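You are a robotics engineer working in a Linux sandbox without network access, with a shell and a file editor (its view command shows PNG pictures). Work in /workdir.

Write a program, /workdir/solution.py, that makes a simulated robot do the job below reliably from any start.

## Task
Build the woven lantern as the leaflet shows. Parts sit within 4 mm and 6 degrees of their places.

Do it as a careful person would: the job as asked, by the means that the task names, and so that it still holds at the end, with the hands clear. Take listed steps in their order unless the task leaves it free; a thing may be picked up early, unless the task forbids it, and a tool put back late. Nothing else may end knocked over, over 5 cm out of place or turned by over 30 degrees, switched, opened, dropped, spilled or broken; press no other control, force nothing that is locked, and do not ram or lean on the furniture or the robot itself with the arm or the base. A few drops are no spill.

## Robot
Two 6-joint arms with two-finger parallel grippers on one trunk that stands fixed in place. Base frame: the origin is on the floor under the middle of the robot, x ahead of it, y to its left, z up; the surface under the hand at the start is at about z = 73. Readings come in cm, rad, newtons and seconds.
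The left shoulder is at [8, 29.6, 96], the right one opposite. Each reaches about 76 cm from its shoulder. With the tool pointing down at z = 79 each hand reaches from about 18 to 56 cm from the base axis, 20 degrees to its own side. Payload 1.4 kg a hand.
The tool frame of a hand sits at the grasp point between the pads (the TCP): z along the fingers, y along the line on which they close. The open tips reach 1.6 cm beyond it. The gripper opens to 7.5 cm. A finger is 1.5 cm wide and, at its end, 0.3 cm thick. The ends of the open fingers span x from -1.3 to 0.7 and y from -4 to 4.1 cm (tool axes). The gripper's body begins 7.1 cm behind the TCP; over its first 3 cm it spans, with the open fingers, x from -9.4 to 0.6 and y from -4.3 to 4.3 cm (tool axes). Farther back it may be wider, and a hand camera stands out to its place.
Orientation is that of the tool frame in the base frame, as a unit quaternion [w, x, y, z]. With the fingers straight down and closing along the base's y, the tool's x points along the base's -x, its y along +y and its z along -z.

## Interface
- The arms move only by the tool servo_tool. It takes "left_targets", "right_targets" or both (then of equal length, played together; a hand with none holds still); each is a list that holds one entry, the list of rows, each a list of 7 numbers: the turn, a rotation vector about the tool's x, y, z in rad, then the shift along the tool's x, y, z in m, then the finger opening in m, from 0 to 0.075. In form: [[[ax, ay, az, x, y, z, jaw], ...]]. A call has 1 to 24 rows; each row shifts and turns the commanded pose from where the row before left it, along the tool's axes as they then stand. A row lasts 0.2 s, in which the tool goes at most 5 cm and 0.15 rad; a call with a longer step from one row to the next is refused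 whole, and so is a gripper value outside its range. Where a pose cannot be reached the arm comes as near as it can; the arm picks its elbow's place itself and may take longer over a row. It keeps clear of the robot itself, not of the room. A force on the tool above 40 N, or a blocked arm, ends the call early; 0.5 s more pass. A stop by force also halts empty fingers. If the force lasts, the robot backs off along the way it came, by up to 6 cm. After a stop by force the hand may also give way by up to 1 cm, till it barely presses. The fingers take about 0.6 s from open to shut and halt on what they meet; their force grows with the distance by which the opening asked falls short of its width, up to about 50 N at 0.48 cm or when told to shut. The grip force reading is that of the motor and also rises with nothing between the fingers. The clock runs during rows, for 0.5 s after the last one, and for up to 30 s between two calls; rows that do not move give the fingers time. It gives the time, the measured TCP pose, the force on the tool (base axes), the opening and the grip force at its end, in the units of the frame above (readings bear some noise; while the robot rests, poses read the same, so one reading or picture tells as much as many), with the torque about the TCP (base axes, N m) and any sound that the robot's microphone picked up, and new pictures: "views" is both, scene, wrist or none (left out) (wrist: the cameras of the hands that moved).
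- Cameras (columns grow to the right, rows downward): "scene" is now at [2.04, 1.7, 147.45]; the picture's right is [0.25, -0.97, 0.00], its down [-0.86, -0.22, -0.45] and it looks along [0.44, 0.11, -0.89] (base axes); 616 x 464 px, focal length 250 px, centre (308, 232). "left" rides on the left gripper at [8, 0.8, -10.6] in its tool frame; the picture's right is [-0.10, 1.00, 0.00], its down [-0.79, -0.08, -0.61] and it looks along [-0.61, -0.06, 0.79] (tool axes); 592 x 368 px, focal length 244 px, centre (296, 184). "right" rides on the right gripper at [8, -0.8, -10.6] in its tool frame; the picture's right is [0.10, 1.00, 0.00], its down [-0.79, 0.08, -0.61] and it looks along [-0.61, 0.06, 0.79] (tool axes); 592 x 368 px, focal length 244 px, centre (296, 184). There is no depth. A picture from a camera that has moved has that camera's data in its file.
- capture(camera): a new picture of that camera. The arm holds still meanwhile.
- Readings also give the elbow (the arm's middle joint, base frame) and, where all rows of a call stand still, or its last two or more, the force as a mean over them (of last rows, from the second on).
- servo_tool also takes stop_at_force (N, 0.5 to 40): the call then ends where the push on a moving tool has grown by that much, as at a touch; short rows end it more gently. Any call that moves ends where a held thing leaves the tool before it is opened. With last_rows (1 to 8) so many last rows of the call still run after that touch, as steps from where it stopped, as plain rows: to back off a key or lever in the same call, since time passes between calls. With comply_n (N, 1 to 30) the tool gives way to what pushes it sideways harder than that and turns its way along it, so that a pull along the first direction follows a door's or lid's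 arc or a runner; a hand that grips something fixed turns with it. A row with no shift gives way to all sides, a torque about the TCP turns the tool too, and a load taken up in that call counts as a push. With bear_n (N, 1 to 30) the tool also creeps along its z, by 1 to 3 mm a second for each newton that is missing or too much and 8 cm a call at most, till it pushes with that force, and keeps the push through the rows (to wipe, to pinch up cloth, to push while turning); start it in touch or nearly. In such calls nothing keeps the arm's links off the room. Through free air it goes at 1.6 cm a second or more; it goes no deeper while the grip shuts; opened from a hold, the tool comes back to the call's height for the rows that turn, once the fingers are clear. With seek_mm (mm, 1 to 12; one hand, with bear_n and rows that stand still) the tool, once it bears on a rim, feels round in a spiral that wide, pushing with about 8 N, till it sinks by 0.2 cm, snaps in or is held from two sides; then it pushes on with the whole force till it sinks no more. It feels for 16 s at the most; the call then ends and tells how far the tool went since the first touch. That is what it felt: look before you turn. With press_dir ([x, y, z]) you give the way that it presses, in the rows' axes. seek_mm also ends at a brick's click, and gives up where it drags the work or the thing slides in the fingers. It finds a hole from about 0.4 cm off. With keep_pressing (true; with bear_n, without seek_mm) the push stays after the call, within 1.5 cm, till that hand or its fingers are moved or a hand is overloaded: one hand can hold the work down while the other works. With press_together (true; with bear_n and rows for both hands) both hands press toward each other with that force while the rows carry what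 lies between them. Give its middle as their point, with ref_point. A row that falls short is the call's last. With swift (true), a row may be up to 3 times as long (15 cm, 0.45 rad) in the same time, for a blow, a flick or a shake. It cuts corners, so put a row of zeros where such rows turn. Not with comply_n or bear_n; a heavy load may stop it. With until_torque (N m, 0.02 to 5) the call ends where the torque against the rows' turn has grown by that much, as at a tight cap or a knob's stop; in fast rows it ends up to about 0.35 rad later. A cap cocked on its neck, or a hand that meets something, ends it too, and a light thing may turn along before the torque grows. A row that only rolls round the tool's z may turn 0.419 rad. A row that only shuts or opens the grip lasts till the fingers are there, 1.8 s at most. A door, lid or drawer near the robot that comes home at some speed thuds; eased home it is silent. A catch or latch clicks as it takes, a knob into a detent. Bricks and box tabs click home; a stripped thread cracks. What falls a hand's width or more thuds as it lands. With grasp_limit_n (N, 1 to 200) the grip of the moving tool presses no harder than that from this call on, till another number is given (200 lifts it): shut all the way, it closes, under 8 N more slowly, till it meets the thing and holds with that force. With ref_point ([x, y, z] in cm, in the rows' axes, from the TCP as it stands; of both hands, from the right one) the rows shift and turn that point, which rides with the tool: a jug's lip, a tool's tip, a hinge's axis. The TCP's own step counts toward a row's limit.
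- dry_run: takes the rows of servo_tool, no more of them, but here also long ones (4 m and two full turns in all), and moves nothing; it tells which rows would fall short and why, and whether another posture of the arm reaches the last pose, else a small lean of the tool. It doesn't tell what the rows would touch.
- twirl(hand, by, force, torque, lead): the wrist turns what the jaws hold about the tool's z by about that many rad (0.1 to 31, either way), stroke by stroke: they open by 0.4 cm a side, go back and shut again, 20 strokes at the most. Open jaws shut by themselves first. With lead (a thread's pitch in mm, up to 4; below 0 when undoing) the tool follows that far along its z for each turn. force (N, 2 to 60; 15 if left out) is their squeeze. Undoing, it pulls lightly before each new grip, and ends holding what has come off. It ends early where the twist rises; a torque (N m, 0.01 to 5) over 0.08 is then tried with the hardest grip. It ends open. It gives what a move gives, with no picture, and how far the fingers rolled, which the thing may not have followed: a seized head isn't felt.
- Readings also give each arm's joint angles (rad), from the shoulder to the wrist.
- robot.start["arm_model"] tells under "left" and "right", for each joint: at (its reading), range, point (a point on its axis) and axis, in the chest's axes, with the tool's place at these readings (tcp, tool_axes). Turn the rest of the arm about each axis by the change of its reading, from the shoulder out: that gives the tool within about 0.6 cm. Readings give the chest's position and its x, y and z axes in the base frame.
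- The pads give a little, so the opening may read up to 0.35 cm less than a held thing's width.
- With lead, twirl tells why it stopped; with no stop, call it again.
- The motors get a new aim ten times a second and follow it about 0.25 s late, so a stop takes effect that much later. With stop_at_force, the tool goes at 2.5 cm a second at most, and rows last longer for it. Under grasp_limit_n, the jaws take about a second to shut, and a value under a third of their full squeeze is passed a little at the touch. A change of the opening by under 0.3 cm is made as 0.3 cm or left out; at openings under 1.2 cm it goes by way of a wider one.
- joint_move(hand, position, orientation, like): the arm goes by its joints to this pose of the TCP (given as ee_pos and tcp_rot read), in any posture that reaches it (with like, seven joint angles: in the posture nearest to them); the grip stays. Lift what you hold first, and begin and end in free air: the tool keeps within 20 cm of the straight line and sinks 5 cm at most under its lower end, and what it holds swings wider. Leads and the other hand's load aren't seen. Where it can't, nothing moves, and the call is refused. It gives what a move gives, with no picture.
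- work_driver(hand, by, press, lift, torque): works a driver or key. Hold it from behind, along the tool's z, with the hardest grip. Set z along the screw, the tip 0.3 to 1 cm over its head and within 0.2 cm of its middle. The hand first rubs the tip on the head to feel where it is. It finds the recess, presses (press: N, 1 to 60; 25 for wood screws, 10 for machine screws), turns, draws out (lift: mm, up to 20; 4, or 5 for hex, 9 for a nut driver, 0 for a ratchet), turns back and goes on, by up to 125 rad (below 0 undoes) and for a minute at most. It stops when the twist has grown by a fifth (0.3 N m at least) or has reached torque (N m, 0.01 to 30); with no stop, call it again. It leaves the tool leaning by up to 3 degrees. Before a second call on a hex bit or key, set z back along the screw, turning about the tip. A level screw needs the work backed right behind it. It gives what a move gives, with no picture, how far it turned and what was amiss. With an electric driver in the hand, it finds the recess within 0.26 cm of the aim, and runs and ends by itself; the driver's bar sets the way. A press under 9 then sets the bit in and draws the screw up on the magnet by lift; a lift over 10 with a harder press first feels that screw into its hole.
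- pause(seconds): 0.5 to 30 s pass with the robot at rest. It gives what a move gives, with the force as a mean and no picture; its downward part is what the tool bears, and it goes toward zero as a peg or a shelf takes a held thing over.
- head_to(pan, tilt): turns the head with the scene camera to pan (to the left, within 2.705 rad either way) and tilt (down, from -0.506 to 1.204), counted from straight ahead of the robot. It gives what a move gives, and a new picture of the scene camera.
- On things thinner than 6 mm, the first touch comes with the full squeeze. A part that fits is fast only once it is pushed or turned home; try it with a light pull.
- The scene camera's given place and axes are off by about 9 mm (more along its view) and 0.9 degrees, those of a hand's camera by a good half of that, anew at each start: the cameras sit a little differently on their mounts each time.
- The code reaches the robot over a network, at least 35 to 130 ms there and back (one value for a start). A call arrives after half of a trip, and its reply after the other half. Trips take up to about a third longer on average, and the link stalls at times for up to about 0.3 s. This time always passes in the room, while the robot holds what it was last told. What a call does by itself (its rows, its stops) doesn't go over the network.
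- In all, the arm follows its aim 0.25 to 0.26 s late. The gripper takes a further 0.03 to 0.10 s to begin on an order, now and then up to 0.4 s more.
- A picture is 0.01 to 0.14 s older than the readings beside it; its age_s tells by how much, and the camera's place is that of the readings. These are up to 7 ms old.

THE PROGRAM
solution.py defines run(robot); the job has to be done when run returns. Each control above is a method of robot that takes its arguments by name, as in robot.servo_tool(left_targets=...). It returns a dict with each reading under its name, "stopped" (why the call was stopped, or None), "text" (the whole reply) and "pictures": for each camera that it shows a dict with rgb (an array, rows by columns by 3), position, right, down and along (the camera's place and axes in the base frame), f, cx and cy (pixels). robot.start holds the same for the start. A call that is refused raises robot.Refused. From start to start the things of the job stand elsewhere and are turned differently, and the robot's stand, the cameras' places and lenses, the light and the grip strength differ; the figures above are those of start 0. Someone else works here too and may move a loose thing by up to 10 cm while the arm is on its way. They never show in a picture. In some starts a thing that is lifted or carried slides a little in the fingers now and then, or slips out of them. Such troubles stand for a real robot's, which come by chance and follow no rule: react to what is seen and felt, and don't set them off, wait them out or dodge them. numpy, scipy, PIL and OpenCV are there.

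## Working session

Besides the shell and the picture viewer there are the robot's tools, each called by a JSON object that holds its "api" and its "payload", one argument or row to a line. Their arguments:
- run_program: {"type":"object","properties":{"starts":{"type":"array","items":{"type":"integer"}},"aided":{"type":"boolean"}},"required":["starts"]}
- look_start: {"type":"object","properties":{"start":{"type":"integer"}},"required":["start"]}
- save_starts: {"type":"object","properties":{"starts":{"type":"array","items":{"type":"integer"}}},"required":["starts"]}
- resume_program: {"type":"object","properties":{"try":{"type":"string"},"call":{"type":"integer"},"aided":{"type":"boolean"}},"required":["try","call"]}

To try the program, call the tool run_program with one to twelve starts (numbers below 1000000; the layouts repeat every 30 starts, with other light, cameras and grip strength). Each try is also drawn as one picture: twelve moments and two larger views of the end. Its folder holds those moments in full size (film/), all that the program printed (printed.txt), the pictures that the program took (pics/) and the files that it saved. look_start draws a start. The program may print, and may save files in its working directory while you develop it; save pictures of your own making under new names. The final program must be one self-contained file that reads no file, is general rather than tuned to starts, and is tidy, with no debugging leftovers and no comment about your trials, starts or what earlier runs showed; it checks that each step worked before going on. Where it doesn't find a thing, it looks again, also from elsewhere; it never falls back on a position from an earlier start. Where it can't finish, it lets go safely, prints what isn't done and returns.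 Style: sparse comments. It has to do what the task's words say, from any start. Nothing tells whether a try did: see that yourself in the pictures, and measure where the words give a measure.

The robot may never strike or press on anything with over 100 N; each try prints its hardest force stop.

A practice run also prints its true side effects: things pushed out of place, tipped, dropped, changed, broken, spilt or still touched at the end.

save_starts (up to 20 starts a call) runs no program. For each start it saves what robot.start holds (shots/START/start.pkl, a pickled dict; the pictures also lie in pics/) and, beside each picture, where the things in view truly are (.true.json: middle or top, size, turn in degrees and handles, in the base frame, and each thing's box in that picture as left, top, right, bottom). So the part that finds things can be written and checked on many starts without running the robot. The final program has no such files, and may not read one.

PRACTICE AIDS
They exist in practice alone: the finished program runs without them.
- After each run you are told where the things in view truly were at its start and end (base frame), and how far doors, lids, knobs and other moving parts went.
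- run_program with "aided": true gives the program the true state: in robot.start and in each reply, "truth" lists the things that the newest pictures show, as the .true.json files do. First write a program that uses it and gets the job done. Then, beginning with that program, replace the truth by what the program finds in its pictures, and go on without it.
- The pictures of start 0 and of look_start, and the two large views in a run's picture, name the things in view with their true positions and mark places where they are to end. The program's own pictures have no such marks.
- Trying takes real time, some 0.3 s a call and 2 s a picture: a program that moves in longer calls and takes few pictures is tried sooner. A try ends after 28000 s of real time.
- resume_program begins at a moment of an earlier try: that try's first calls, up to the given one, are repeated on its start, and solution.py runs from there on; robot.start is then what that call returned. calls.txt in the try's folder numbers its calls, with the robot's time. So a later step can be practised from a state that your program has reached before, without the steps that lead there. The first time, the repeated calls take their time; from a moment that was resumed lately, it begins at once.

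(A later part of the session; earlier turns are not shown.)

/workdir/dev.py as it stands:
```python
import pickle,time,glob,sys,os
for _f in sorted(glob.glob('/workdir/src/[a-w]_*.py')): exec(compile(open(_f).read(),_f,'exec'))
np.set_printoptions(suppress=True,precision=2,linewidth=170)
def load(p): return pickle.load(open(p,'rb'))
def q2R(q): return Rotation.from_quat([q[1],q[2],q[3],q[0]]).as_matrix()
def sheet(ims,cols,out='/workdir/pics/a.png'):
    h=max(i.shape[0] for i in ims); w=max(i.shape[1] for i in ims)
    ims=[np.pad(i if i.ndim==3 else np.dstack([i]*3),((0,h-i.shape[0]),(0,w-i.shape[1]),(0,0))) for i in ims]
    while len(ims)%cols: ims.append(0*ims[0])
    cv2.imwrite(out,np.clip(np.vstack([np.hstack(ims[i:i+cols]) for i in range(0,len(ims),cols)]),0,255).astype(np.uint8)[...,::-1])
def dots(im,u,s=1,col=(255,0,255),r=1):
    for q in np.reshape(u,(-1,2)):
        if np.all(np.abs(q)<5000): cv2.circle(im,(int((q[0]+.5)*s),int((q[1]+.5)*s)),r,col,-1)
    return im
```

```bash
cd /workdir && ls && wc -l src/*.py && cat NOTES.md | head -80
```

```text
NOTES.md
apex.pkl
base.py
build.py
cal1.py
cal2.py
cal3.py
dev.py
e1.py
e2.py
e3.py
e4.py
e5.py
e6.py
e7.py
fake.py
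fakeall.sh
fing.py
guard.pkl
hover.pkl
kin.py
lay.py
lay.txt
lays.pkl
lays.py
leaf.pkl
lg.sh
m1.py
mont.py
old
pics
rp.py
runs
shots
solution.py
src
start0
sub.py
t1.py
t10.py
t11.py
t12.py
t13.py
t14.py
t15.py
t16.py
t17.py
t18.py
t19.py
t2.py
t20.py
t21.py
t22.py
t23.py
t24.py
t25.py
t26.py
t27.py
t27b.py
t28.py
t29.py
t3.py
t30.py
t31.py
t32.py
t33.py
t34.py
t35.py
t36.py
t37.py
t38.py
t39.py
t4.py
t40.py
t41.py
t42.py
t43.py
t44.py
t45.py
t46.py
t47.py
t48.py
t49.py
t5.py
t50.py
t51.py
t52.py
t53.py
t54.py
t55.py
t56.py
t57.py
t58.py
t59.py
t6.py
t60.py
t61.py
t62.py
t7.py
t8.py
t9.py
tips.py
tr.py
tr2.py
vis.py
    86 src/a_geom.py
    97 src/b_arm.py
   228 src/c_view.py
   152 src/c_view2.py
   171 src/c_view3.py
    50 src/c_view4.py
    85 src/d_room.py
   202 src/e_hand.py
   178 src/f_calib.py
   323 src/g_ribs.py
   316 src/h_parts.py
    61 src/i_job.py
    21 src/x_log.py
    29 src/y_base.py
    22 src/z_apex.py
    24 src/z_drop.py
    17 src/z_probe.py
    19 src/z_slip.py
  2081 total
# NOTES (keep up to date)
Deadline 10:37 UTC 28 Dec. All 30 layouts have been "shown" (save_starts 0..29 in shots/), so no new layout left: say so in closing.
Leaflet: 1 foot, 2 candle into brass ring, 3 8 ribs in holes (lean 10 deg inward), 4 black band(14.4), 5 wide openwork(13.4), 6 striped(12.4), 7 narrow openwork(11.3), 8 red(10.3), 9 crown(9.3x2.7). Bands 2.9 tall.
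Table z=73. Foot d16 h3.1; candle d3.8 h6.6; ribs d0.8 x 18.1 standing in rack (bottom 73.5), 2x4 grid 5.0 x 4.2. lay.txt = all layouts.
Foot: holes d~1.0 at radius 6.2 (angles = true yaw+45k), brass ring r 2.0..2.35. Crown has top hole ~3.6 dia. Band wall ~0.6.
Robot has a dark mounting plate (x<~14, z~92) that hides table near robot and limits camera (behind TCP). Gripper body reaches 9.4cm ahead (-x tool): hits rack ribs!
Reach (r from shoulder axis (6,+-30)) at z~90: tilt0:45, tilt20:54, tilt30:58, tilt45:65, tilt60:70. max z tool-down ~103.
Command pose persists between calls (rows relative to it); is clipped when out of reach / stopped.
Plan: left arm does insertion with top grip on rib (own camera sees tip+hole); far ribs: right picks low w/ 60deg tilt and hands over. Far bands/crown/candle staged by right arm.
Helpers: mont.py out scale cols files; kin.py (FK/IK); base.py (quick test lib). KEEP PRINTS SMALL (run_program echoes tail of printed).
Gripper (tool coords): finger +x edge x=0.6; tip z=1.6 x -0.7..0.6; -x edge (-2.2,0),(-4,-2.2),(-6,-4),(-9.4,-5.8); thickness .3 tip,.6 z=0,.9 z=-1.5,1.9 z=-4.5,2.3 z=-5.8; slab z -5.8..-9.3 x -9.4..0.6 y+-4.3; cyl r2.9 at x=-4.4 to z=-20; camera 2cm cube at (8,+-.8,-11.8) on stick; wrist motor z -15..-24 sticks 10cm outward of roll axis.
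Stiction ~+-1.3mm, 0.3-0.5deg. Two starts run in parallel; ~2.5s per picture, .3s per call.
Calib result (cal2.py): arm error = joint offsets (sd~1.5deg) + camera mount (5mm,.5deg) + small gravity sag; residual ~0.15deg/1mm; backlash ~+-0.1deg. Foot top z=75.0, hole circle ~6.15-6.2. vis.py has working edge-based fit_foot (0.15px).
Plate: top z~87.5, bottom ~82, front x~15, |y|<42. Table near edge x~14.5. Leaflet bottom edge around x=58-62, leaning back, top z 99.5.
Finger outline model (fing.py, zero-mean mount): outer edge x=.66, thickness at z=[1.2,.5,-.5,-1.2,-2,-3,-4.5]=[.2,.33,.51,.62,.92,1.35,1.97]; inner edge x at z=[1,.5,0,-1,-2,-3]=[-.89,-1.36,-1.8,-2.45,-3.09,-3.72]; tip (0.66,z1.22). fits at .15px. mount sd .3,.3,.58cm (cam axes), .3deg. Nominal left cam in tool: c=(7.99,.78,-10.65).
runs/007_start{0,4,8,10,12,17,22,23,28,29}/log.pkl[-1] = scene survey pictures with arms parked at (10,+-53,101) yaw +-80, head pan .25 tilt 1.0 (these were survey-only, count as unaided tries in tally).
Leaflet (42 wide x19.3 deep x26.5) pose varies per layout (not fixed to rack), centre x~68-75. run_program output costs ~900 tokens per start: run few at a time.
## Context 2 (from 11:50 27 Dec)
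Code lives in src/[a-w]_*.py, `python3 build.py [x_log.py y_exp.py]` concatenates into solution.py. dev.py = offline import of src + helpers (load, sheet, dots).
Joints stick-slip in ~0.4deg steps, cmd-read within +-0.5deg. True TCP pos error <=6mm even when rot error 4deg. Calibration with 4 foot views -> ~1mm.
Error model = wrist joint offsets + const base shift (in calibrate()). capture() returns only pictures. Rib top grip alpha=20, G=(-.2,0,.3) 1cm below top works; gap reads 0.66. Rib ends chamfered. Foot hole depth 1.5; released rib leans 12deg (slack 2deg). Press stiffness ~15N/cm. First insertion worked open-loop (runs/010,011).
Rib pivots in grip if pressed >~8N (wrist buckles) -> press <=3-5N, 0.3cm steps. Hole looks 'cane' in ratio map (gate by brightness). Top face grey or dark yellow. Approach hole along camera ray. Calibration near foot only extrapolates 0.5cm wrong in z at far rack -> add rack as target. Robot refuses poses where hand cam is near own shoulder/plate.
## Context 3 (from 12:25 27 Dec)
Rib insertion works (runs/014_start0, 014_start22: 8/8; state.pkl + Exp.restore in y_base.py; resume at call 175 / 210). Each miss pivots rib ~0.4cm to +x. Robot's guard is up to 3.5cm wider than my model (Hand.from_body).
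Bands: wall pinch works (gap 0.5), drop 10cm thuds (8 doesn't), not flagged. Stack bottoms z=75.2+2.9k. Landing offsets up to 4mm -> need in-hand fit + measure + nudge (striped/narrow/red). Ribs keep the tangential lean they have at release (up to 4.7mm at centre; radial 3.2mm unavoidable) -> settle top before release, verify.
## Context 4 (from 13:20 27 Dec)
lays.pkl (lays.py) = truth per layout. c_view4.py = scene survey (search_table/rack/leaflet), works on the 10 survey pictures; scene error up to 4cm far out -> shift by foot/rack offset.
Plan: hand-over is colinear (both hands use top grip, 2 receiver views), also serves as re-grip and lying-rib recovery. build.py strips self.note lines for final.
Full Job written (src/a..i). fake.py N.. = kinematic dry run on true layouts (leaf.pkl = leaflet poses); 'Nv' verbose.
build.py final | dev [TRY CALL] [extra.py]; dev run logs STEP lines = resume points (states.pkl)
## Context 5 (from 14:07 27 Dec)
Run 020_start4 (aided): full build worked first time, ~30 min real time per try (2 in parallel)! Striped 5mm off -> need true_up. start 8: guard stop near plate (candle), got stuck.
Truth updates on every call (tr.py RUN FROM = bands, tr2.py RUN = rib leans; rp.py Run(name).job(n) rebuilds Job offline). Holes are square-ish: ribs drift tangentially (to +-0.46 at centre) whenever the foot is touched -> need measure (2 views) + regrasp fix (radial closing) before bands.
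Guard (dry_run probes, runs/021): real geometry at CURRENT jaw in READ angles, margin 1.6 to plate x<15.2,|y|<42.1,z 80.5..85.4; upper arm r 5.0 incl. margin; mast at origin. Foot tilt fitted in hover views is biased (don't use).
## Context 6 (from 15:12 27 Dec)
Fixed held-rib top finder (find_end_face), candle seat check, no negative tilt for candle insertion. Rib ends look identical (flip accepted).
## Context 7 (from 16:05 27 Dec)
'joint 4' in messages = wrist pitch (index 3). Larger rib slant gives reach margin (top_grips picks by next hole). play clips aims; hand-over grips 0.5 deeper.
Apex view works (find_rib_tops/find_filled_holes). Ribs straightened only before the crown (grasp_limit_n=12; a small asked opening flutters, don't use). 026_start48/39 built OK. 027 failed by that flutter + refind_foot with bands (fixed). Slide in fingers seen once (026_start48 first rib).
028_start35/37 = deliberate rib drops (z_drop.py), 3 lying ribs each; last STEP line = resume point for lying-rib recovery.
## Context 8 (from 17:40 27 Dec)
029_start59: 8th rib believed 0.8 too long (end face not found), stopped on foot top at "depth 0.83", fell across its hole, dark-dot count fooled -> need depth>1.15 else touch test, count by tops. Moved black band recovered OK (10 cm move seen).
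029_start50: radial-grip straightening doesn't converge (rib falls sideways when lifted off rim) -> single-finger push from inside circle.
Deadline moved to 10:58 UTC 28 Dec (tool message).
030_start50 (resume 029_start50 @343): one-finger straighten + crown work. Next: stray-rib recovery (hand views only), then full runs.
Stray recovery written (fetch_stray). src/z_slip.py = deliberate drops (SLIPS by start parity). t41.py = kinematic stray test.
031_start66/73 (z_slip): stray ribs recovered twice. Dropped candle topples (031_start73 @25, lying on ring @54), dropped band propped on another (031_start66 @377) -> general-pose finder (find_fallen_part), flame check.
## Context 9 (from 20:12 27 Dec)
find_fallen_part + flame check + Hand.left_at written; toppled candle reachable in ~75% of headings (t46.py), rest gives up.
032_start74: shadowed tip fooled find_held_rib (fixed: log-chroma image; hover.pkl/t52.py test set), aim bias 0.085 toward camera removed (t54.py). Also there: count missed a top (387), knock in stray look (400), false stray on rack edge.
```

```bash
cd /workdir && cat src/a_geom.py src/b_arm.py
```

```text
"""Builds the woven lantern. Lengths are in cm, poses are 4x4 matrices in the base frame."""
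import itertools

import cv2
import numpy as np
from scipy import ndimage
from scipy.optimize import least_squares, linear_sum_assignment
from scipy.sparse.csgraph import dijkstra
from scipy.spatial.transform import Rotation

TABLE = 73.0
FOOT_R, FOOT_TOP, RING_TOP = 8.0, 75.0, 76.1
HOLE_CIRCLE, HOLE_R, HOLE_DEPTH = 6.15, 0.49, 1.5
LEAN = np.radians(10)
RIB_R, RIB_LEN, RIB_TOP = 0.4, 18.1, 91.3
RACK_TOP, RACK_DEPTH = 76.45, 2.95
RACK_BLOCK, RACK_PLATE = np.array([4.34, 8.23, 0]), np.array([4.64, 9.52, 0])
RACK_HOLES = np.array([(x, y, 0) for x in (-2.5, 2.5) for y in (-6.3, -2.1, 2.1, 6.3)])
LEAFLET_UP = np.array([0.45, 0, 0.893])
X, Y, Z = np.eye(3)


class Trouble(Exception):
    """A step did not work."""


def unit(v):
    return v / np.linalg.norm(v, axis=-1, keepdims=True)


def turn(v):
    return Rotation.from_rotvec(v).as_matrix()


def turn_of(R):
    return Rotation.from_matrix(R).as_rotvec()


def pose(p=(0, 0, 0), R=np.eye(3)):
    T = np.eye(4)
    T[:3, :3], T[:3, 3] = R, p
    return T


def inv(T):
    return pose(-T[:3, :3].T @ T[:3, 3], T[:3, :3].T)


def apply(T, P):
    return np.asarray(P) @ np.swapaxes(T[..., :3, :3], -1, -2) + (T[..., None, :3, 3] if T.ndim > 2 else T[:3, 3])


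def nudged(T, v):
    """T turned about its own origin by v[:3] and shifted by v[3:], both along the outer axes."""
    return pose(T[:3, 3] + v[3:], turn(v[:3]) @ T[:3, :3])


def shifted(T, d):
    return pose(T[:3, 3] + d, T[:3, :3])


def offset(A, B):
    return np.r_[turn_of(B[:3, :3] @ A[:3, :3].T), B[:3, 3] - A[:3, 3]]


def level(angle):
    return np.stack([np.cos(angle), np.sin(angle), 0 * np.asarray(angle)], -1)


def around(n):
    return level(np.arange(n) * 2 * np.pi / n)


def heading(v):
    return np.arctan2(v[..., 1], v[..., 0])


def attitude(yaw, tilt):
    """Fingers down, then swung by tilt toward the direction yaw."""
    return turn(yaw * Z) @ turn(-tilt * Y) @ np.diag([-1.0, 1, -1])


def line(a, b, step):
    return np.linspace(a, b, int(np.linalg.norm(np.subtract(b, a)) / step) + 2)


JOINTS = [0, 1, 3, 4, 5, 6]
LEVER = np.array([45, 45, 35, 25, 25, 12.0])
FINGER_Z = np.array([-5.8, -4.5, -3, -2, -1.2, -0.5, 0.5, 1.2, 1.6])
FINGER_THICK = np.array([2.3, 1.97, 1.35, 0.92, 0.62, 0.51, 0.33, 0.2, 0.2])
FINGER_BACK = np.array([-9.4, -6.9, -4.9, -3.8, -3.1, -2.6, -1.6, -0.9, -0.7])
FINGER_FRONT = 0.66


def hand_balls(gap):
    """Balls (x, y, z, radius) in the tool frame that fill the gripper."""
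    balls = []
    for z in (1.35, 0.8, 0.2, -0.5, -1.3, -2.2, -3.2, -4.2, -5.2):
        thick = np.interp(z, FINGER_Z, FINGER_THICK)
        r = max(thick / 2, 0.17)
        for x in line(FINGER_FRONT - r, np.interp(z, FINGER_Z, FINGER_BACK) + r, max(0.7, 2 * r)):
            balls += [(x, s * (gap / 2 + r), z, r) for s in (-1, 1)]
    wide = max(4.3, gap / 2 + 2.3) - 1
    balls += [(x, y, z, 1) for x in line(-8.4, -0.4, 2.1) for y in line(-wide, wide, 2.3) for z in (-6.8, -8.6)]
    balls += [(-4.4, 0, z, 3.1) for z in (-12, -15, -18)]
    balls += [(x, 0, z, 1.2) for x, z in ((0, -13), (2.5, -13), (5, -12.6))]
    return np.array(balls + [(7.9, y, -12.3, 1.9) for y in (-0.6, 0.6)])


class Arm:
    """Kinematics of one arm. Its angles q are true ones: the readings plus the calibrated errors."""

    def __init__(self, start, side):
        model, chest = start["arm_model"][side], np.array(start["chest position"])
        self.at, self.range = np.array(model["at"])[JOINTS], np.array(model["range"])[JOINTS]
        self.point, self.axis = np.array(model["point"])[JOINTS] + chest, unit(np.array(model["axis"])[JOINTS])
        self.tool0 = pose(model["tcp"] + chest, turn(turn_of(np.array(model["tool_axes"]).T)))
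        self.cross = np.cross(np.eye(3), self.axis[:, None])
        self.zero, self.sag, self.shift = np.zeros(6), np.zeros(6), np.zeros(3)

    def links(self, q):
        a = (np.asarray(q) - self.at)[..., None, None]
        L = np.zeros(a.shape[:-2] + (4, 4))
        R = np.eye(3) + np.sin(a) * self.cross + (1 - np.cos(a)) * (self.cross @ self.cross)
        L[..., :3, :3], L[..., :3, 3], L[..., 3, 3] = R, self.point - np.einsum("...ij,...j", R, self.point), 1
        L[..., 0, :3, 3] += self.shift
        for i in range(1, 6):
            L[..., i, :, :] = L[..., i - 1, :, :] @ L[..., i, :, :]
        return L

    def fk(self, q):
        return self.links(q)[..., 5, :, :] @ self.tool0

    def skeleton(self, q):
        L = self.links(q)
        R = L[..., :3, :3]
        points = np.einsum("...ij,...j", R, self.point) + L[..., :3, 3]
        return L[..., 5, :, :] @ self.tool0, points, np.einsum("...ij,...j", R, self.axis)

    def weight(self, q):
        """Gravity's torque on each joint in N m."""
        T, P, A = self.skeleton(q)
        masses = (P[2], 1.2, 2), (P[3], 1.0, 3), (P[4], 0.5, 4), (apply(T, [-4.4, 0, -11]), 0.9, 6)
        return sum(0.098 * m * np.sum(np.cross(Z, c - P) * A, 1) * (np.arange(6) < n) for c, m, n in masses)

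    def true_angles(self, read):
        return read + self.zero + self.sag * self.weight(read)

    def read_angles(self, q):
        return q - self.zero - self.sag * self.weight(q - self.zero)

    def bearing(self, p):
        return heading(np.asarray(p)[:2] - self.point[0, :2])

    def ik(self, goal, q=None, spare=0.06):
        """Angles that give the pose and keep `spare` from the joints' ends, or None."""
        if q is None:
            q = np.array([self.axis[0, 2] * self.bearing(goal[:3, 3]), 0.4, 1.5, 0.9, np.pi / 2, 0])
        low, high = (self.range + self.zero[:, None] + [spare, -spare]).T
        low[2] += 3 * spare
        for _ in range(40):
            T, P, A = self.skeleton(q)
            e = offset(T, goal) * [20, 20, 20, 1, 1, 1]
            if np.abs(e).max() < 0.005:
                return q
            J = np.r_[20 * A.T, np.cross(A, T[:3, 3] - P).T]
            dq = np.linalg.solve(J.T @ J + 0.3 * np.eye(6), J.T @ e)
            q, before = np.clip(q + dq * min(1, 0.5 / np.abs(dq).max()), low, high), q
            if np.abs(q - before).max() < 1e-5:
                break
        return None

    def balls(self, q, tool_balls):
        """Centres and radii of balls that fill the forearm, the wrist and what rides on the tool."""
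        T, P, A = self.skeleton(q)
        elbow, wrist, bend = P[..., 2, :], P[..., 3, :], P[..., 4, :]
        out = A[..., 4, :]
        limb = [(elbow + u * (wrist - elbow), 4.8 - 1.3 * u) for u in np.linspace(0, 1, 6)]
        limb += [(bend, 3.6), (bend + 3 * out, 3.6), ((bend + wrist) / 2, 3.6), (bend - 4 * out, 3.2)]
        centres = np.stack([c for c, _ in limb], -2)
        return np.concatenate([centres, apply(T, tool_balls[:, :3])], -2), np.r_[[r for _, r in limb], tool_balls[:, 3]]
```

```bash
cd /workdir && cat src/d_room.py src/e_hand.py
```

```text
def rod(a, b, radius):
    def distance(P):
        u = np.clip(np.sum((P - a) * (b - a), -1) / np.sum((b - a) ** 2, -1), 0, 1)
        return np.linalg.norm(P - a - u[..., None] * (b - a), axis=-1) - radius
    return distance


def beyond(d):
    return np.linalg.norm(np.maximum(d, 0), axis=-1) + np.minimum(d.max(-1), 0)


def box(T, half):
    return lambda P: beyond(np.abs(apply(inv(T), P)) - half)


def drum(centre, radius, top):
    return lambda P: beyond(np.stack([np.linalg.norm(P[..., :2] - centre[:2], axis=-1) - radius, P[..., 2] - top], -1))


def leaflet_solid(T):
    board, stand = box(T @ pose([10, 0, 13]), [10.5, 21.5, 14]), T[:3, :3] @ np.cross(LEAFLET_UP, Y)
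    return lambda P: np.maximum(board(P), (P - T[:3, 3]) @ stand - 0.5)


def cloud(centres, radii):
    def distance(P):
        squares = np.sum(P ** 2, -1)[..., None] - 2 * P @ centres.T + np.sum(centres ** 2, 1)
        return np.min(np.sqrt(np.maximum(squares, 0)) - radii, -1)
    return distance


def moved(balls, T):
    balls = np.asarray(balls)
    return np.c_[apply(T, balls[:, :3]), balls[:, 3]]


def rib_balls(rib):
    return np.c_[apply(rib, line(0 * Z, RIB_LEN * Z, 0.75)), np.full(26, RIB_R)]


def rib_solid(rib):
    return rod(rib[:3, 3], apply(rib, (RIB_LEN - RIB_R) * Z), RIB_R + 0.05)


def shortest_way(start, goal, clearance, margin, low, high):
    """Corners of a path in joint space that keeps the margin, but for its ends, where there may be less."""
    ends = np.array([start, goal])
    at_ends = clearance(ends)

    def free(q):
        from_ends = np.linalg.norm((q[:, None] - ends) * LEVER, axis=-1)
        return clearance(q) >= np.minimum(margin, np.min(at_ends - 0.15 + 0.12 * from_ends, 1))

    def passable(a, b):
        steps = line(a * LEVER, b * LEVER, 1.0) / LEVER
        return free(steps[::5]).all() and free(steps).all()

    if passable(start, goal):
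        return [start, goal]
    random, nodes, known = np.random.default_rng(0), ends, {(0, 1): False}
    for width in (6, 10, 14, 20, 26):
        along = np.clip(random.uniform(-0.25, 1.25, (90, 1)), 0, 1)
        new = np.clip(start + along * (goal - start) + random.normal(size=(90, 6)) * width / np.maximum(LEVER, 30), low, high)
        nodes = np.vstack([nodes, new[clearance(new) > margin]])
        cost = np.linalg.norm((nodes[:, None] - nodes) * LEVER, axis=-1) + 4
        for (i, j), good in known.items():
            cost[i, j] = cost[j, i] = cost[i, j] * good
        for _ in range(250):
            before = dijkstra(cost, indices=1, return_predecessors=True)[1]
            if before[0] < 0:
                break
            way = [0]
            while way[-1] != 1:
                way.append(before[way[-1]])
            for i, j in map(sorted, zip(way, way[1:])):
                if (i, j) not in known:
                    known[i, j] = passable(nodes[i], nodes[j])
                if not known[i, j]:
                    cost[i, j] = cost[j, i] = 0
                    break
            else:
                return list(nodes[way])
    raise Trouble("there is no free way for the arm")


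class Hand:
    """Moves one arm in true poses and keeps it clear of the room's solids."""

    def __init__(self, robot, side, solids):
        self.robot, self.side, self.solids = robot, side, solids
        self.arm, self.as_read = Arm(robot.start, side), Arm(robot.start, side)
        self.take(robot.start)
        self.aim, self.jaw, self.first_gap = self.read, 7.5, self.gap
        self.table = table_colour(robot.start["pictures"][side])
        self.nominal_mount = inv(self.arm.fk(self.read)) @ View(robot.start["pictures"][side]).T
        self.mount, self.other, self.calibrated = self.nominal_mount, None, False
        self.holds, self.left_at = None, {}
        self.hold(None, None)

    def hold(self, name, held):
        """Notes what is in the fingers, and its pose in the tool frame; or where it has left them."""
        if self.holds and not name:
            self.left_at[self.holds] = pose([*(self.T @ self.held)[:2, 3], TABLE])
        self.holds, self.held = name, held
        self.load = NO_BALLS if name is None else rib_balls(held) if name == "rib" else SHAPES[name].balls(held)

    def check_hold(self):
        if self.holds and abs(self.gap - self.jaw) < 0.25:
            name = self.holds
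            self.hold(None, None)
            raise Trouble(f"the {name} is not in the fingers")

    def take(self, reply):
        self.reply = reply
        self.read = np.array(reply[self.side + "_joint angles"])[JOINTS]
        self.gap = reply[self.side + "_finger_gap"]
        self.force = np.array(reply[self.side + "_contact_force"])

    @property
    def q(self):
        return self.arm.true_angles(self.read)

    @property
    def T(self):
        return self.arm.fk(self.q)

    def clearance(self, q, ignore=(), jaw=None, load=None):
        riders = np.vstack([hand_balls(self.gap if jaw is None else jaw), self.load if load is None else load])
        P, radii = self.arm.balls(q, riders)
        solids = [solid for name, solid in self.solids.items() if name not in ignore]
        if "arm" not in ignore:
            solids.append(cloud(*self.other.arm.balls(self.other.q, np.vstack([COARSE_HAND, self.other.load[::3]]))))
        room = np.min([(solid(P) - radii).min(-1) for solid in solids], 0)
        return np.minimum(room, self.from_body(q, riders))

    def from_body(self, q, riders):
        """How far the hand is from the trunk and the upper arm, less what the robot itself keeps clear."""
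        T, joints, _ = self.as_read.skeleton(q - self.arm.zero)
        P, joints = apply(T, riders[:, :3]), joints[..., None, :]
        shoulder = rod(self.arm.point[0] - 6 * Z, self.arm.point[0] + 3 * Z, 3.8)
        upper_arm = rod(joints[..., 1, :, :], joints[..., 2, :, :], 3.8)
        return np.min([(part(P) - riders[:, 3]).min(-1) for part in (PLATE, MAST, shoulder, upper_arm)], 0) - 1.7

    def play(self, aims, jaw=None, step=4.5, rest=0, picture=False, **options):
        """Runs through commanded joint angles. The jaws close at the outset, but open only at the end."""
        jaw = self.jaw if jaw is None or self.holds else jaw
        rows, last, on_the_way, self.jaw = [], self.aim, min(jaw, self.jaw), jaw
        for aim in aims:
            aim = np.clip(aim, *(self.arm.range + [0.01, -0.01]).T)
            fine = self.arm.fk(np.linspace(last, aim, 9))
            sizes = np.linalg.norm([offset(a, b).reshape(2, 3) for a, b in zip(fine, fine[1:])], axis=2)
            poses = self.arm.fk(np.linspace(last, aim, int(8 * np.max(sizes / [min(0.135, step / 20), step])) + 2))
            rows += [offset(pose(), inv(a) @ b) * [1, 1, 1, 0.01, 0.01, 0.01] for a, b in zip(poses, poses[1:])]
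            last = aim
        rows = [[*map(float, row), on_the_way / 100] for row in rows]
        rows += [[0] * 6 + [jaw / 100]] * max(rest, 3 * (jaw > on_the_way))
        for i in range(0, len(rows), 24):
            views = "wrist" if picture and i + 24 >= len(rows) else "none"
            self.take(self.robot.servo_tool(**{self.side + "_targets": [rows[i:i + 24]]}, views=views, **options))
            self.aim = self.read
            self.check_hold()
            short = "out of reach" in self.reply["text"]
            if self.reply["stopped"] or short and np.abs((last - self.read) * LEVER).max() > 2:
                raise Trouble(f"the {self.side} arm was held up")
            self.aim = self.read if short else last

    def travel(self, q, margin=2.0, jaw=None, **options):
        """Goes to these angles round whatever stands in the way, the slower the nearer it comes to things."""
        low, high = (self.arm.range + [0.15, -0.15]).T
        clearance = lambda q: self.clearance(q, jaw=self.gap if jaw is None else min(jaw, self.gap))
        way, aims = shortest_way(self.q, q, clearance, margin, low, high), []
        for a, b in zip(way, way[1:]):
            fine = line(a * LEVER, b * LEVER, 0.5) / LEVER
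            speed = np.clip(0.8 * ndimage.minimum_filter1d(clearance(fine), 7), 1.5, 4.5)
            aims += [*fine[:-1][np.diff(np.cumsum(0.5 / speed).astype(int)) > 0], b, b]
        self.play([self.arm.read_angles(aim) for aim in aims], jaw, **options)

    def glide(self, goal, **options):
        """Goes straight to a pose."""
        start, q, aims = self.T, self.q, []
        lead, way = self.aim - self.read, offset(start, goal)
        for u in line(0, 1, 1.5 / (np.linalg.norm(way * [20, 20, 20, 1, 1, 1]) + 0.1))[1:]:
            reached = self.arm.ik(nudged(start, u * way), q, -0.01)
            if reached is not None:
                q = reached
                aims.append(self.arm.read_angles(q) + lead * (1 - u))
        if reached is None:
            raise Trouble("a pose is out of reach")
        self.play(aims, **options)

    def nudge(self, move, **options):
        """Moves the command by a small turn about the TCP and a shift."""
        T, P, A = self.arm.skeleton(self.q)
        J = np.r_[A.T, np.cross(A, T[:3, 3] - P).T] * [[20], [20], [20], [1], [1], [1]]
        dq = np.linalg.solve(J.T @ J + 0.5 * np.eye(6), J.T @ (move * [20, 20, 20, 1, 1, 1]))
        self.play([self.aim + dq], **options)

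    def correction(self, goal, point):
        """The step that brings a point of the tool to its place in the goal; its attitude matters less."""
        T = self.T
        spin = offset(T, goal)[:3]
        spin *= max(0, 1 - 0.006 / (np.linalg.norm(spin) + 1e-9))
        return np.r_[spin, apply(goal, point) - apply(T, point) - np.cross(spin, T[:3, :3] @ point)]

    def settle(self, goal, within=0.2, point=np.zeros(3), tries=4):
        for _ in range(tries):
            if np.linalg.norm(apply(goal, point) - apply(self.T, point)) < within:
                break
            self.nudge(0.8 * self.correction(goal, point))

    def shove(self, goal, point, way):
        """Brings a point of the tool up to its place in the goal, in ever shorter steps along this way."""
        for _ in range(7):
            left = (apply(goal, point) - apply(self.T, point)) @ way
            if left < 0.07:
                break
            self.nudge(0.6 * (self.correction(shifted(goal, -left * way), point) + np.r_[0, 0, 0, left * way]))

    def judge(self, poses, ignore=(), jaw=None, load=None):
        """The least clearance over these poses, from the joints' ends too, or None if one is out of reach."""
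        qs = [None]
        for T in poses:
            qs.append(self.arm.ik(T, qs[-1]))
            if qs[-1] is None:
                return None
        qs = np.array(qs[1:])
        return min(self.clearance(qs, ignore, jaw, load).min(), 12 * np.abs((qs - self.arm.zero)[..., None] - self.arm.range).min())

    def choose(self, options, enough, ignore=(), jaw=None, load=None):
        """From (cost, poses, result) options, the result with the best clearance less cost, and that clearance."""
        best = -np.inf, None, -np.inf
        for cost, poses, result in sorted(options, key=lambda option: option[0]):
            if enough - cost <= best[0]:
                break
            room = self.judge(poses, ignore, jaw, load)
            if room is not None and min(room, enough) - cost > best[0]:
                best = min(room, enough) - cost, result, room
        return best[1:]

    def go(self, goal, **options):
        q = self.arm.ik(goal)
        if q is None:
            raise Trouble("a pose is out of reach")
        self.travel(q, **options)

    def grip(self, jaw, force=200):
        self.play([], jaw, rest=3, grasp_limit_n=force)

    def let_go(self, jaw):
        self.hold(None, None)
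        self.grip(jaw)

    def rise(self, shift, **options):
        """Backs off by a shift; the hand swings outward at the end of its reach, and gives way to the trunk."""
        axis, own = np.cross(level(self.arm.bearing(self.T[:3, 3])), Z), hand_balls(self.gap)
        for ahead, swing in itertools.product((0, 1, 2.5, 5), (0, 0.05, 0.1, 0.2, 0.3)):
            goal = nudged(self.T, np.r_[swing * axis, shift + ahead * X])
            q = self.arm.ik(goal, self.q, 0.03)
            if q is not None and self.from_body(q, own) > 0.1:
                return self.glide(goal, step=1.5, **options)

    def park(self):
        if np.abs(self.read - PARKED).max() > 0.1:
            self.travel(self.arm.true_angles(PARKED))

    def view(self, hidden=None):
        """The newest picture; with hidden balls given, the robot is masked as well."""
        pictures = self.reply["pictures"]
        if self.side not in pictures:
            pictures = self.robot.capture(camera=self.side)["pictures"]
        hidden = () if hidden is None else np.vstack([hidden, PLATE_EDGE, moved(hand_balls(self.gap), self.T)])
        return View(pictures[self.side], self.T @ self.mount, self.table, hidden)

    def own_view(self, hidden=None):
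        """The same in the tool frame."""
        view = self.view(hidden)
        view.T = self.mount
        return view


PARKED = np.array([-1.4, 0.02, 1.68, 1.4, 1.57, 0])
NO_BALLS = np.zeros((0, 4))
PLATE, MAST = box(pose([0, 0, 83]), [15.2, 42.2, 2.5]), rod(85 * Z, 150 * Z, 4.5)
PLATE_EDGE = np.array([(x, y, 85, 1.5) for x in (15, 13, 11) for y in range(-42, 43)])
COARSE_HAND = np.array([(0, 0, -0.5, 2.5), (-3, 0, -4, 4), (-4.4, 0, -8, 6.8), (-4.4, 0, -15, 4), (7, 0, -12, 3.5)])
```

```bash
cd /workdir && cat src/f_calib.py src/i_job.py
```

```text
class Sighting:
    """The steps that tell where the things and the hands truly are."""

    def furnish(self):
        """Builds the room's solids from what is known."""
        self.solids.clear()
        self.solids["table"] = lambda P: P[..., 2] - TABLE
        self.solids["sill"] = lambda P: 82 - P[..., 0]
        self.solids["leaflet"] = leaflet_solid(self.leaflet)
        self.solids["foot"] = drum(self.foot[:3, 3], FOOT_R, FOOT_TOP + 0.2)
        self.solids["ring"] = drum(self.foot[:3, 3], 2.4, RING_TOP + 5.7 * ("candle" in self.placed))
        self.solids["block"] = box(self.rack @ pose(-2.5 * Z), RACK_PLATE + 2.5 * Z)
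        self.solids.update({("rack", slot): rib_solid(self.racked(slot)) for slot in self.slots})
        self.solids.update({("rib", hole): rib_solid(self.planted(hole)) for hole in self.holes})
        self.solids.update({name: SHAPES[name].solid(self.seat(name)) for name in self.placed})
        self.solids.update({name: SHAPES[name].solid(T) for name, T in self.at.items()})

    def scene_views(self):
        for hand in self.hands:
            hand.park()
        for pan, tilt in ((0.25, 1.0), (0, 1.1), (0.5, 0.9)):
            picture = self.robot.head_to(pan=pan, tilt=tilt)["pictures"]["scene"]
            yield View(picture, shifted(View(picture).T, self.scene_error))

    def table_views(self, hidden=NO_BALLS):
        """The hands' pictures from all over the table, each with the spot that it is aimed at; the middle first."""
        for spot in sorted(spots_in(22, 60, -30, 62, 18), key=lambda spot: np.linalg.norm(spot[:2] - [38, 10])):
            hand = self.left if spot[1] > -20 else self.right
            self.ready(hand)
            if self.look_at(hand, spot, 0, 0.1, 22):
                yield hand.view(hidden), spot

    def get_bearings(self):
        """Finds everything with the scene camera, then calibrates the left hand on the foot and the rack."""
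        self.scene_error = np.zeros(3)
        for view in self.scene_views():
            found, rack, leaflet = search_table(view, SHAPES), search_rack(view), search_leaflet(view)
            if "foot" in found and rack is not None and leaflet is not None:
                break
        else:
            raise Trouble("the foot, the rack or the leaflet is not to be seen")
        self.foot, self.rack, self.leaflet = shifted(found.pop("foot"), (FOOT_TOP - TABLE) * Z), rack, leaflet
        self.at, seen = found, self.foot
        self.furnish()
        self.foot, self.rack = self.calibrate_hand(self.left, [
            (self.foot, find_foot, ((0, 0, 17), (0.7, 0.35, 14), (0, 0.6, 16), (-0.7, 0.35, 14))),
            (self.rack, find_rack, ((0, 0.3, 20), (0.5, 0.6, 19)))], [0.02, 1, 1])
        self.scene_error = offset(seen, self.foot)[3:]
        self.note("bearings", self.foot[:3, 3], self.rack[:3, 3], self.scene_error, list(found))
        self.leaflet = shifted(leaflet, self.scene_error)
        self.at = {name: shifted(T, self.scene_error) for name, T in found.items()}
        self.furnish()

    def ready(self, hand):
        """Makes way for this hand, and calibrates it on the rack before its first use."""
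        hand.other.park()
        if not hand.calibrated:
            views = (0, 0.15, 22), (0.7, 0.45, 19), (0, 0.7, 20), (-0.7, 0.45, 19)
            self.calibrate_hand(hand, [(self.rack, find_rack, views)], [0.002, 0.05, 0.05])

    def calibrate_hand(self, hand, marks, doubt):
        """Looks at marks, given as (pose, finder, views), from several sides; returns their poses."""
        fingers = fit_fingers(View(self.robot.start["pictures"][hand.side], hand.nominal_mount), hand.first_gap)
        hand.mount, sightings, poses = inv(fingers[0]) @ hand.nominal_mount, [], [mark[0] for mark in marks]
        for mark, (_, find, views) in enumerate(marks):
            for yaw, tilt, distance in views:
                if self.look_at(hand, poses[mark][:3, 3], yaw, tilt, distance):
                    view = hand.view()
                    T, information, quality = find(view, poses[mark])
                    self.note("sight", hand.side, mark, offset(poses[mark], T), quality)
                    if quality > 0.5:
                        sightings.append((mark, hand.read, view.T, T, information))
                        hand.mount, poses, misfit = calibrate(hand.arm, hand.nominal_mount, fingers, sightings, poses, doubt)
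            if 2 * sum(sighting[0] == mark for sighting in sightings) < len(views):
                raise Trouble("the hand's camera does not find the foot or the rack")
        self.note("zero", np.degrees(hand.arm.zero), hand.arm.shift, misfit)
        if misfit > 2.5:
            raise Trouble("the sightings do not agree")
        hand.calibrated = True
        return poses

    def lookout(self, hand, spot, yaw, tilt, distance, ignore=()):
        """Angles from which the hand's camera sees the spot well, as near as may be to the pose asked."""
        changes = np.mgrid[-1.6:1.61:0.4, -0.8:0.81:0.2, 0:13:4].reshape(3, -1).T
        screens = [solid for name, solid in self.solids.items() if name not in ignore and name[0] not in ("rib", "rack")]
        for swing, more, farther in changes[np.argsort(np.abs(changes) @ [1.1, 1.3, 0.07], kind="stable")]:
            R = attitude(hand.arm.bearing(spot) + yaw + swing, tilt + more)
            T = pose(spot - R @ [-2, 0, distance + farther], R)
            sight = line(spot + 2 * Z, (T @ hand.mount)[:3, 3], 1.0)[4:]
            if min(solid(sight).min() for solid in screens) > 1 and PLATE(sight).min() > 3:
                q = hand.arm.ik(T)
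                if q is not None and hand.clearance(q, jaw=7.5) > (2 if hand.calibrated else 4):
                    return q
        return None

    def look_at(self, hand, *where):
        q = self.lookout(hand, *where)
        if q is not None:
            hand.travel(q, 1.8 if hand.calibrated else 3.5, jaw=7.5, rest=1, picture=True)
        return q is not None

    def locate(self, hand, name):
        """Takes a close look at a loose part, and further looks if it does not lie as it should."""
        near, views, score = self.at[name], [], 0
        for yaw, distance in ((0, 13), (0.8, 20), (-0.8, 20)):
            if score < 0.6 and self.look_at(hand, near[:3, 3], yaw, 0.3, distance, [name]):
                views.append(hand.view(NO_BALLS))
                T, score = find_part(views[-1], SHAPES[name], near, 4)
                self.note("locate", hand.side, name, offset(near, T)[3:], score)
        del self.at[name]
        if score < 0.6 and views:
            taken = [*self.at.values(), *map(self.seat, self.placed)]
            T, score = find_fallen_part(views, SHAPES[name], near, taken)
            self.note("fallen", name, T[:3, 3], T[:3, 2], score)
        if score > 0.52:
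            self.at[name] = T
        self.furnish()
        return name in self.at

    def survey(self, name=None):
        """Looks for all loose parts anew, and for the named one from other places too."""
        names = [other for other in list(SHAPES)[1:] if other not in self.placed]
        for view in itertools.chain(self.scene_views(), (view for view, _ in self.table_views())):
            found = search_table(view, names)
            free = lambda T: min(self.solids[thing](T[:3, 3] + Z) for thing in ("foot", "block", "leaflet")) > 0
            self.at.update({other: T for other, T in found.items() if free(T)})
            self.furnish()
            self.note("survey", {n: T[:2, 3] for n, T in found.items()})
            if name is None or name in self.at:
                return
            names = [name]
        raise Trouble(f"the {name} is nowhere to be seen")

    def lantern_views(self):
        """Pictures of the lantern from two sides, set right by the foot's rim."""
        hand, where = self.left, (0.3, 25, self.lantern())
        self.ready(hand)
        views = [hand.view(NO_BALLS) for yaw in (0.8, -0.8) if self.look_at(hand, self.foot[:3, 3], yaw, *where)]
        foot, quality = anchor(views, self.foot, [self.solids[name] for name in self.placed])
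        self.note("anchor", offset(self.foot, foot)[3:5], round(quality, 2))
        if len(views) < 2 or quality < 0.2:
            raise Trouble("the foot is not in its place")
        self.foot = foot
        self.furnish()
        return views

    def apex_view(self):
        """A picture from the point that the ribs lean toward."""
        hand, options = self.left, []
        self.ready(hand)
        for z, yaw, tilt in itertools.product((105, 107, 109), np.arange(-2.25, 2.3, 0.25), (-0.35, -0.5)):
            R = attitude(hand.arm.bearing(self.foot[:3, 3]) + yaw, tilt)
            T = pose([*self.foot[:2, 3], z] - R @ hand.mount[:3, 3], R)
            options.append((0.1 * abs(yaw) + 0.02 * (z - 105), [T], T))
        T, room = hand.choose(options, 1.8, jaw=7.5)
        if room < 1:
            raise Trouble("the lantern cannot be seen from above")
        hand.go(T, margin=1.5, jaw=7.5, rest=1, picture=True)
        return hand.view()

    def refind_foot(self):
        """Looks for the foot round its last place. Once a band hides its holes, only its rim is to be trusted."""
        self.ready(self.left)
        bare = len(self.placed) < 2
        for yaw in (0, 0.7, -0.7):
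            if self.look_at(self.left, self.foot[:3, 3], yaw, 0.3, 20, self.lantern()):
                T, _, quality = find_foot(self.left.view(), self.foot, 11)
                self.note("foot", offset(self.foot, turned_like(T, self.foot)), quality)
                if quality > (0.4 if bare else 0.2):
                    facing = turned_like(T, self.foot) if bare else self.foot
                    self.foot = pose([*T[:2, 3], FOOT_TOP], turn(heading(facing[:3, 0]) * Z))
                    self.furnish()
                    if not self.left.holds:
                        (self.count_ribs if bare else self.lantern_views)()
                    return
        raise Trouble("the foot is not to be seen")


class Job(Sighting, Ribs, Parts):
    def __init__(self, robot):
        self.robot = robot
        self.solids = {"things": box(pose([60, 0, 80]), [45, 70, 12]), "leaflet": box(pose([70, 20, 85]), [15, 40, 15])}
        self.hands = self.left, self.right = Hand(robot, "left", self.solids), Hand(robot, "right", self.solids)
        self.left.other, self.right.other = self.right, self.left
        self.at, self.slots, self.holes, self.placed = {}, set(range(8)), {}, []
        self.good_grip = True

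    def build(self):
        self.attempt(self.get_bearings)
        self.attempt(self.add_candle)
        while len(self.holes) < 8:
            self.attempt(self.add_rib)
        for name in STACK[:-1]:
            self.attempt(self.add_ring, name)
        self.attempt(self.true_ribs)
        self.attempt(self.add_ring, "crown")

    def attempt(self, step, *args):
        for left in range(5, -1, -1):
            try:
                if left < 5:
                    self.recover()
                return step(*args)
            except (Trouble, self.robot.Refused) as trouble:
                self.note("TROUBLE", step.__name__, trouble)
                if not left:
                    raise Trouble(str(trouble)) from None

    def recover(self):
        """Backs off, and finds out anew where everything is."""
        for hand in self.hands:
            hand.rise(4 * Z)
        if self.left.calibrated:
            for hand in self.hands:
                if hand.holds in SHAPES:
                    self.set_down(hand)
            self.survey()
            self.refind_foot()

    def withdraw(self):
        for hand in self.hands:
            try:
                hand.rise(4 * Z)
                if hand.holds:
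                    (self.lay_down_rib if hand.holds == "rib" else self.set_down)(hand)
                hand.park()
            except (Trouble, self.robot.Refused) as trouble:
                print(f"The {hand.side} hand could not be drawn back: {trouble}.")


def run(robot):
    job = Job(robot)
    try:
        job.build()
        print("The lantern is built.")
    except Trouble as trouble:
        missing = [name for name in ["candle"] + STACK if name not in job.placed]
        print(f"Not finished: {trouble}. Ribs missing: {8 - len(job.holes)}; parts missing: {', '.join(missing) or 'none'}.")
    job.withdraw()
```

```bash
cd /workdir && cat rp.py && ls runs | tail -8 && sed -n 1,60p runs/032_start61/calls.txt | cut -c1-220
```

```text
from dev import *
class Stub:
    class Refused(Exception): pass
class Run:
    def __init__(s,name):
        s.L=load('/workdir/runs/%s/log.pkl'%name); s.S=load('/workdir/runs/%s/states.pkl'%name); s.name=name
        s.lines=open('/workdir/runs/%s/out.txt'%name).read().split('\n')
    def calls(s,word): return [int(l.split()[0]) for l in s.lines if len(l.split())>1 and l.split()[0].isdigit() and l.split(None,1)[1].startswith(word)]
    def job(s,n,state=None):
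        r=Stub(); r.start=s.L[0]; J=Job(r); J.note=lambda *a: print('   ',*a)
        k=max(k for k in s.S if k<=n) if state is None else state
        d=pickle.loads(s.S[k])
        for h in J.hands:
            e=d.pop(h.side); h.arm.__dict__.update(e.pop('arm')); h.__dict__.update(e); h.take(s.L[n])
        J.__dict__.update(d)
        if isinstance(J.holes,set): J.holes={h:0 for h in J.holes}
        if k: J.furnish()
        return J
    def truth(s,n,name):
        for r in s.L[n::-1]:
            t=[t for t in r.get('truth') or [] if name in t['name']]
            if t: return t
028_start37
029_start50
029_start59
030_start50
031_start66
031_start73
032_start61
032_start74
1 3.7 s servo_tool
2 7.1 s servo_tool
3 8.3 s head_to
4 23.2 s servo_tool
5 26.2 s servo_tool
6 29.1 s servo_tool
7 32.4 s servo_tool
8 36.0 s servo_tool
9 38.4 s servo_tool
10 45.2 s servo_tool
11 47.6 s servo_tool
12 49.1 s servo_tool
13 49.9 s servo_tool
14 51.3 s servo_tool
15 53.0 s servo_tool
16 55.9 s servo_tool
17 56.7 s servo_tool
18 58.0 s servo_tool
19 59.4 s servo_tool
20 65.0 s servo_tool
21 66.7 s servo_tool
22 67.8 s servo_tool
23 68.8 s head_to
24 80.2 s servo_tool
25 83.7 s servo_tool
26 91.5 s servo_tool
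27 96.3 s servo_tool
28 100.2 s servo_tool
29 103.4 s servo_tool
30 106.7 s servo_tool
31 111.6 s servo_tool
32 113.3 s servo_tool
33 117.4 s servo_tool
34 143.3 s servo_tool
35 144.5 s servo_tool
36 150.1 s servo_tool
37 151.5 s servo_tool
38 152.8 s servo_tool
39 155.4 s servo_tool
40 156.5 s head_to
41 166.5 s servo_tool
42 170.0 s servo_tool
43 177.3 s servo_tool
44 183.0 s servo_tool
45 183.8 s servo_tool
46 185.6 s servo_tool
47 189.7 s servo_tool
48 217.1 s servo_tool
49 218.3 s servo_tool
50 219.3 s servo_tool
51 224.4 s servo_tool
52 225.5 s head_to
53 236.6 s servo_tool
54 240.1 s servo_tool
55 247.6 s servo_tool
56 253.4 s servo_tool
57 254.2 s servo_tool
58 255.9 s servo_tool
59 260.0 s servo_tool
60 284.0 s servo_tool
```

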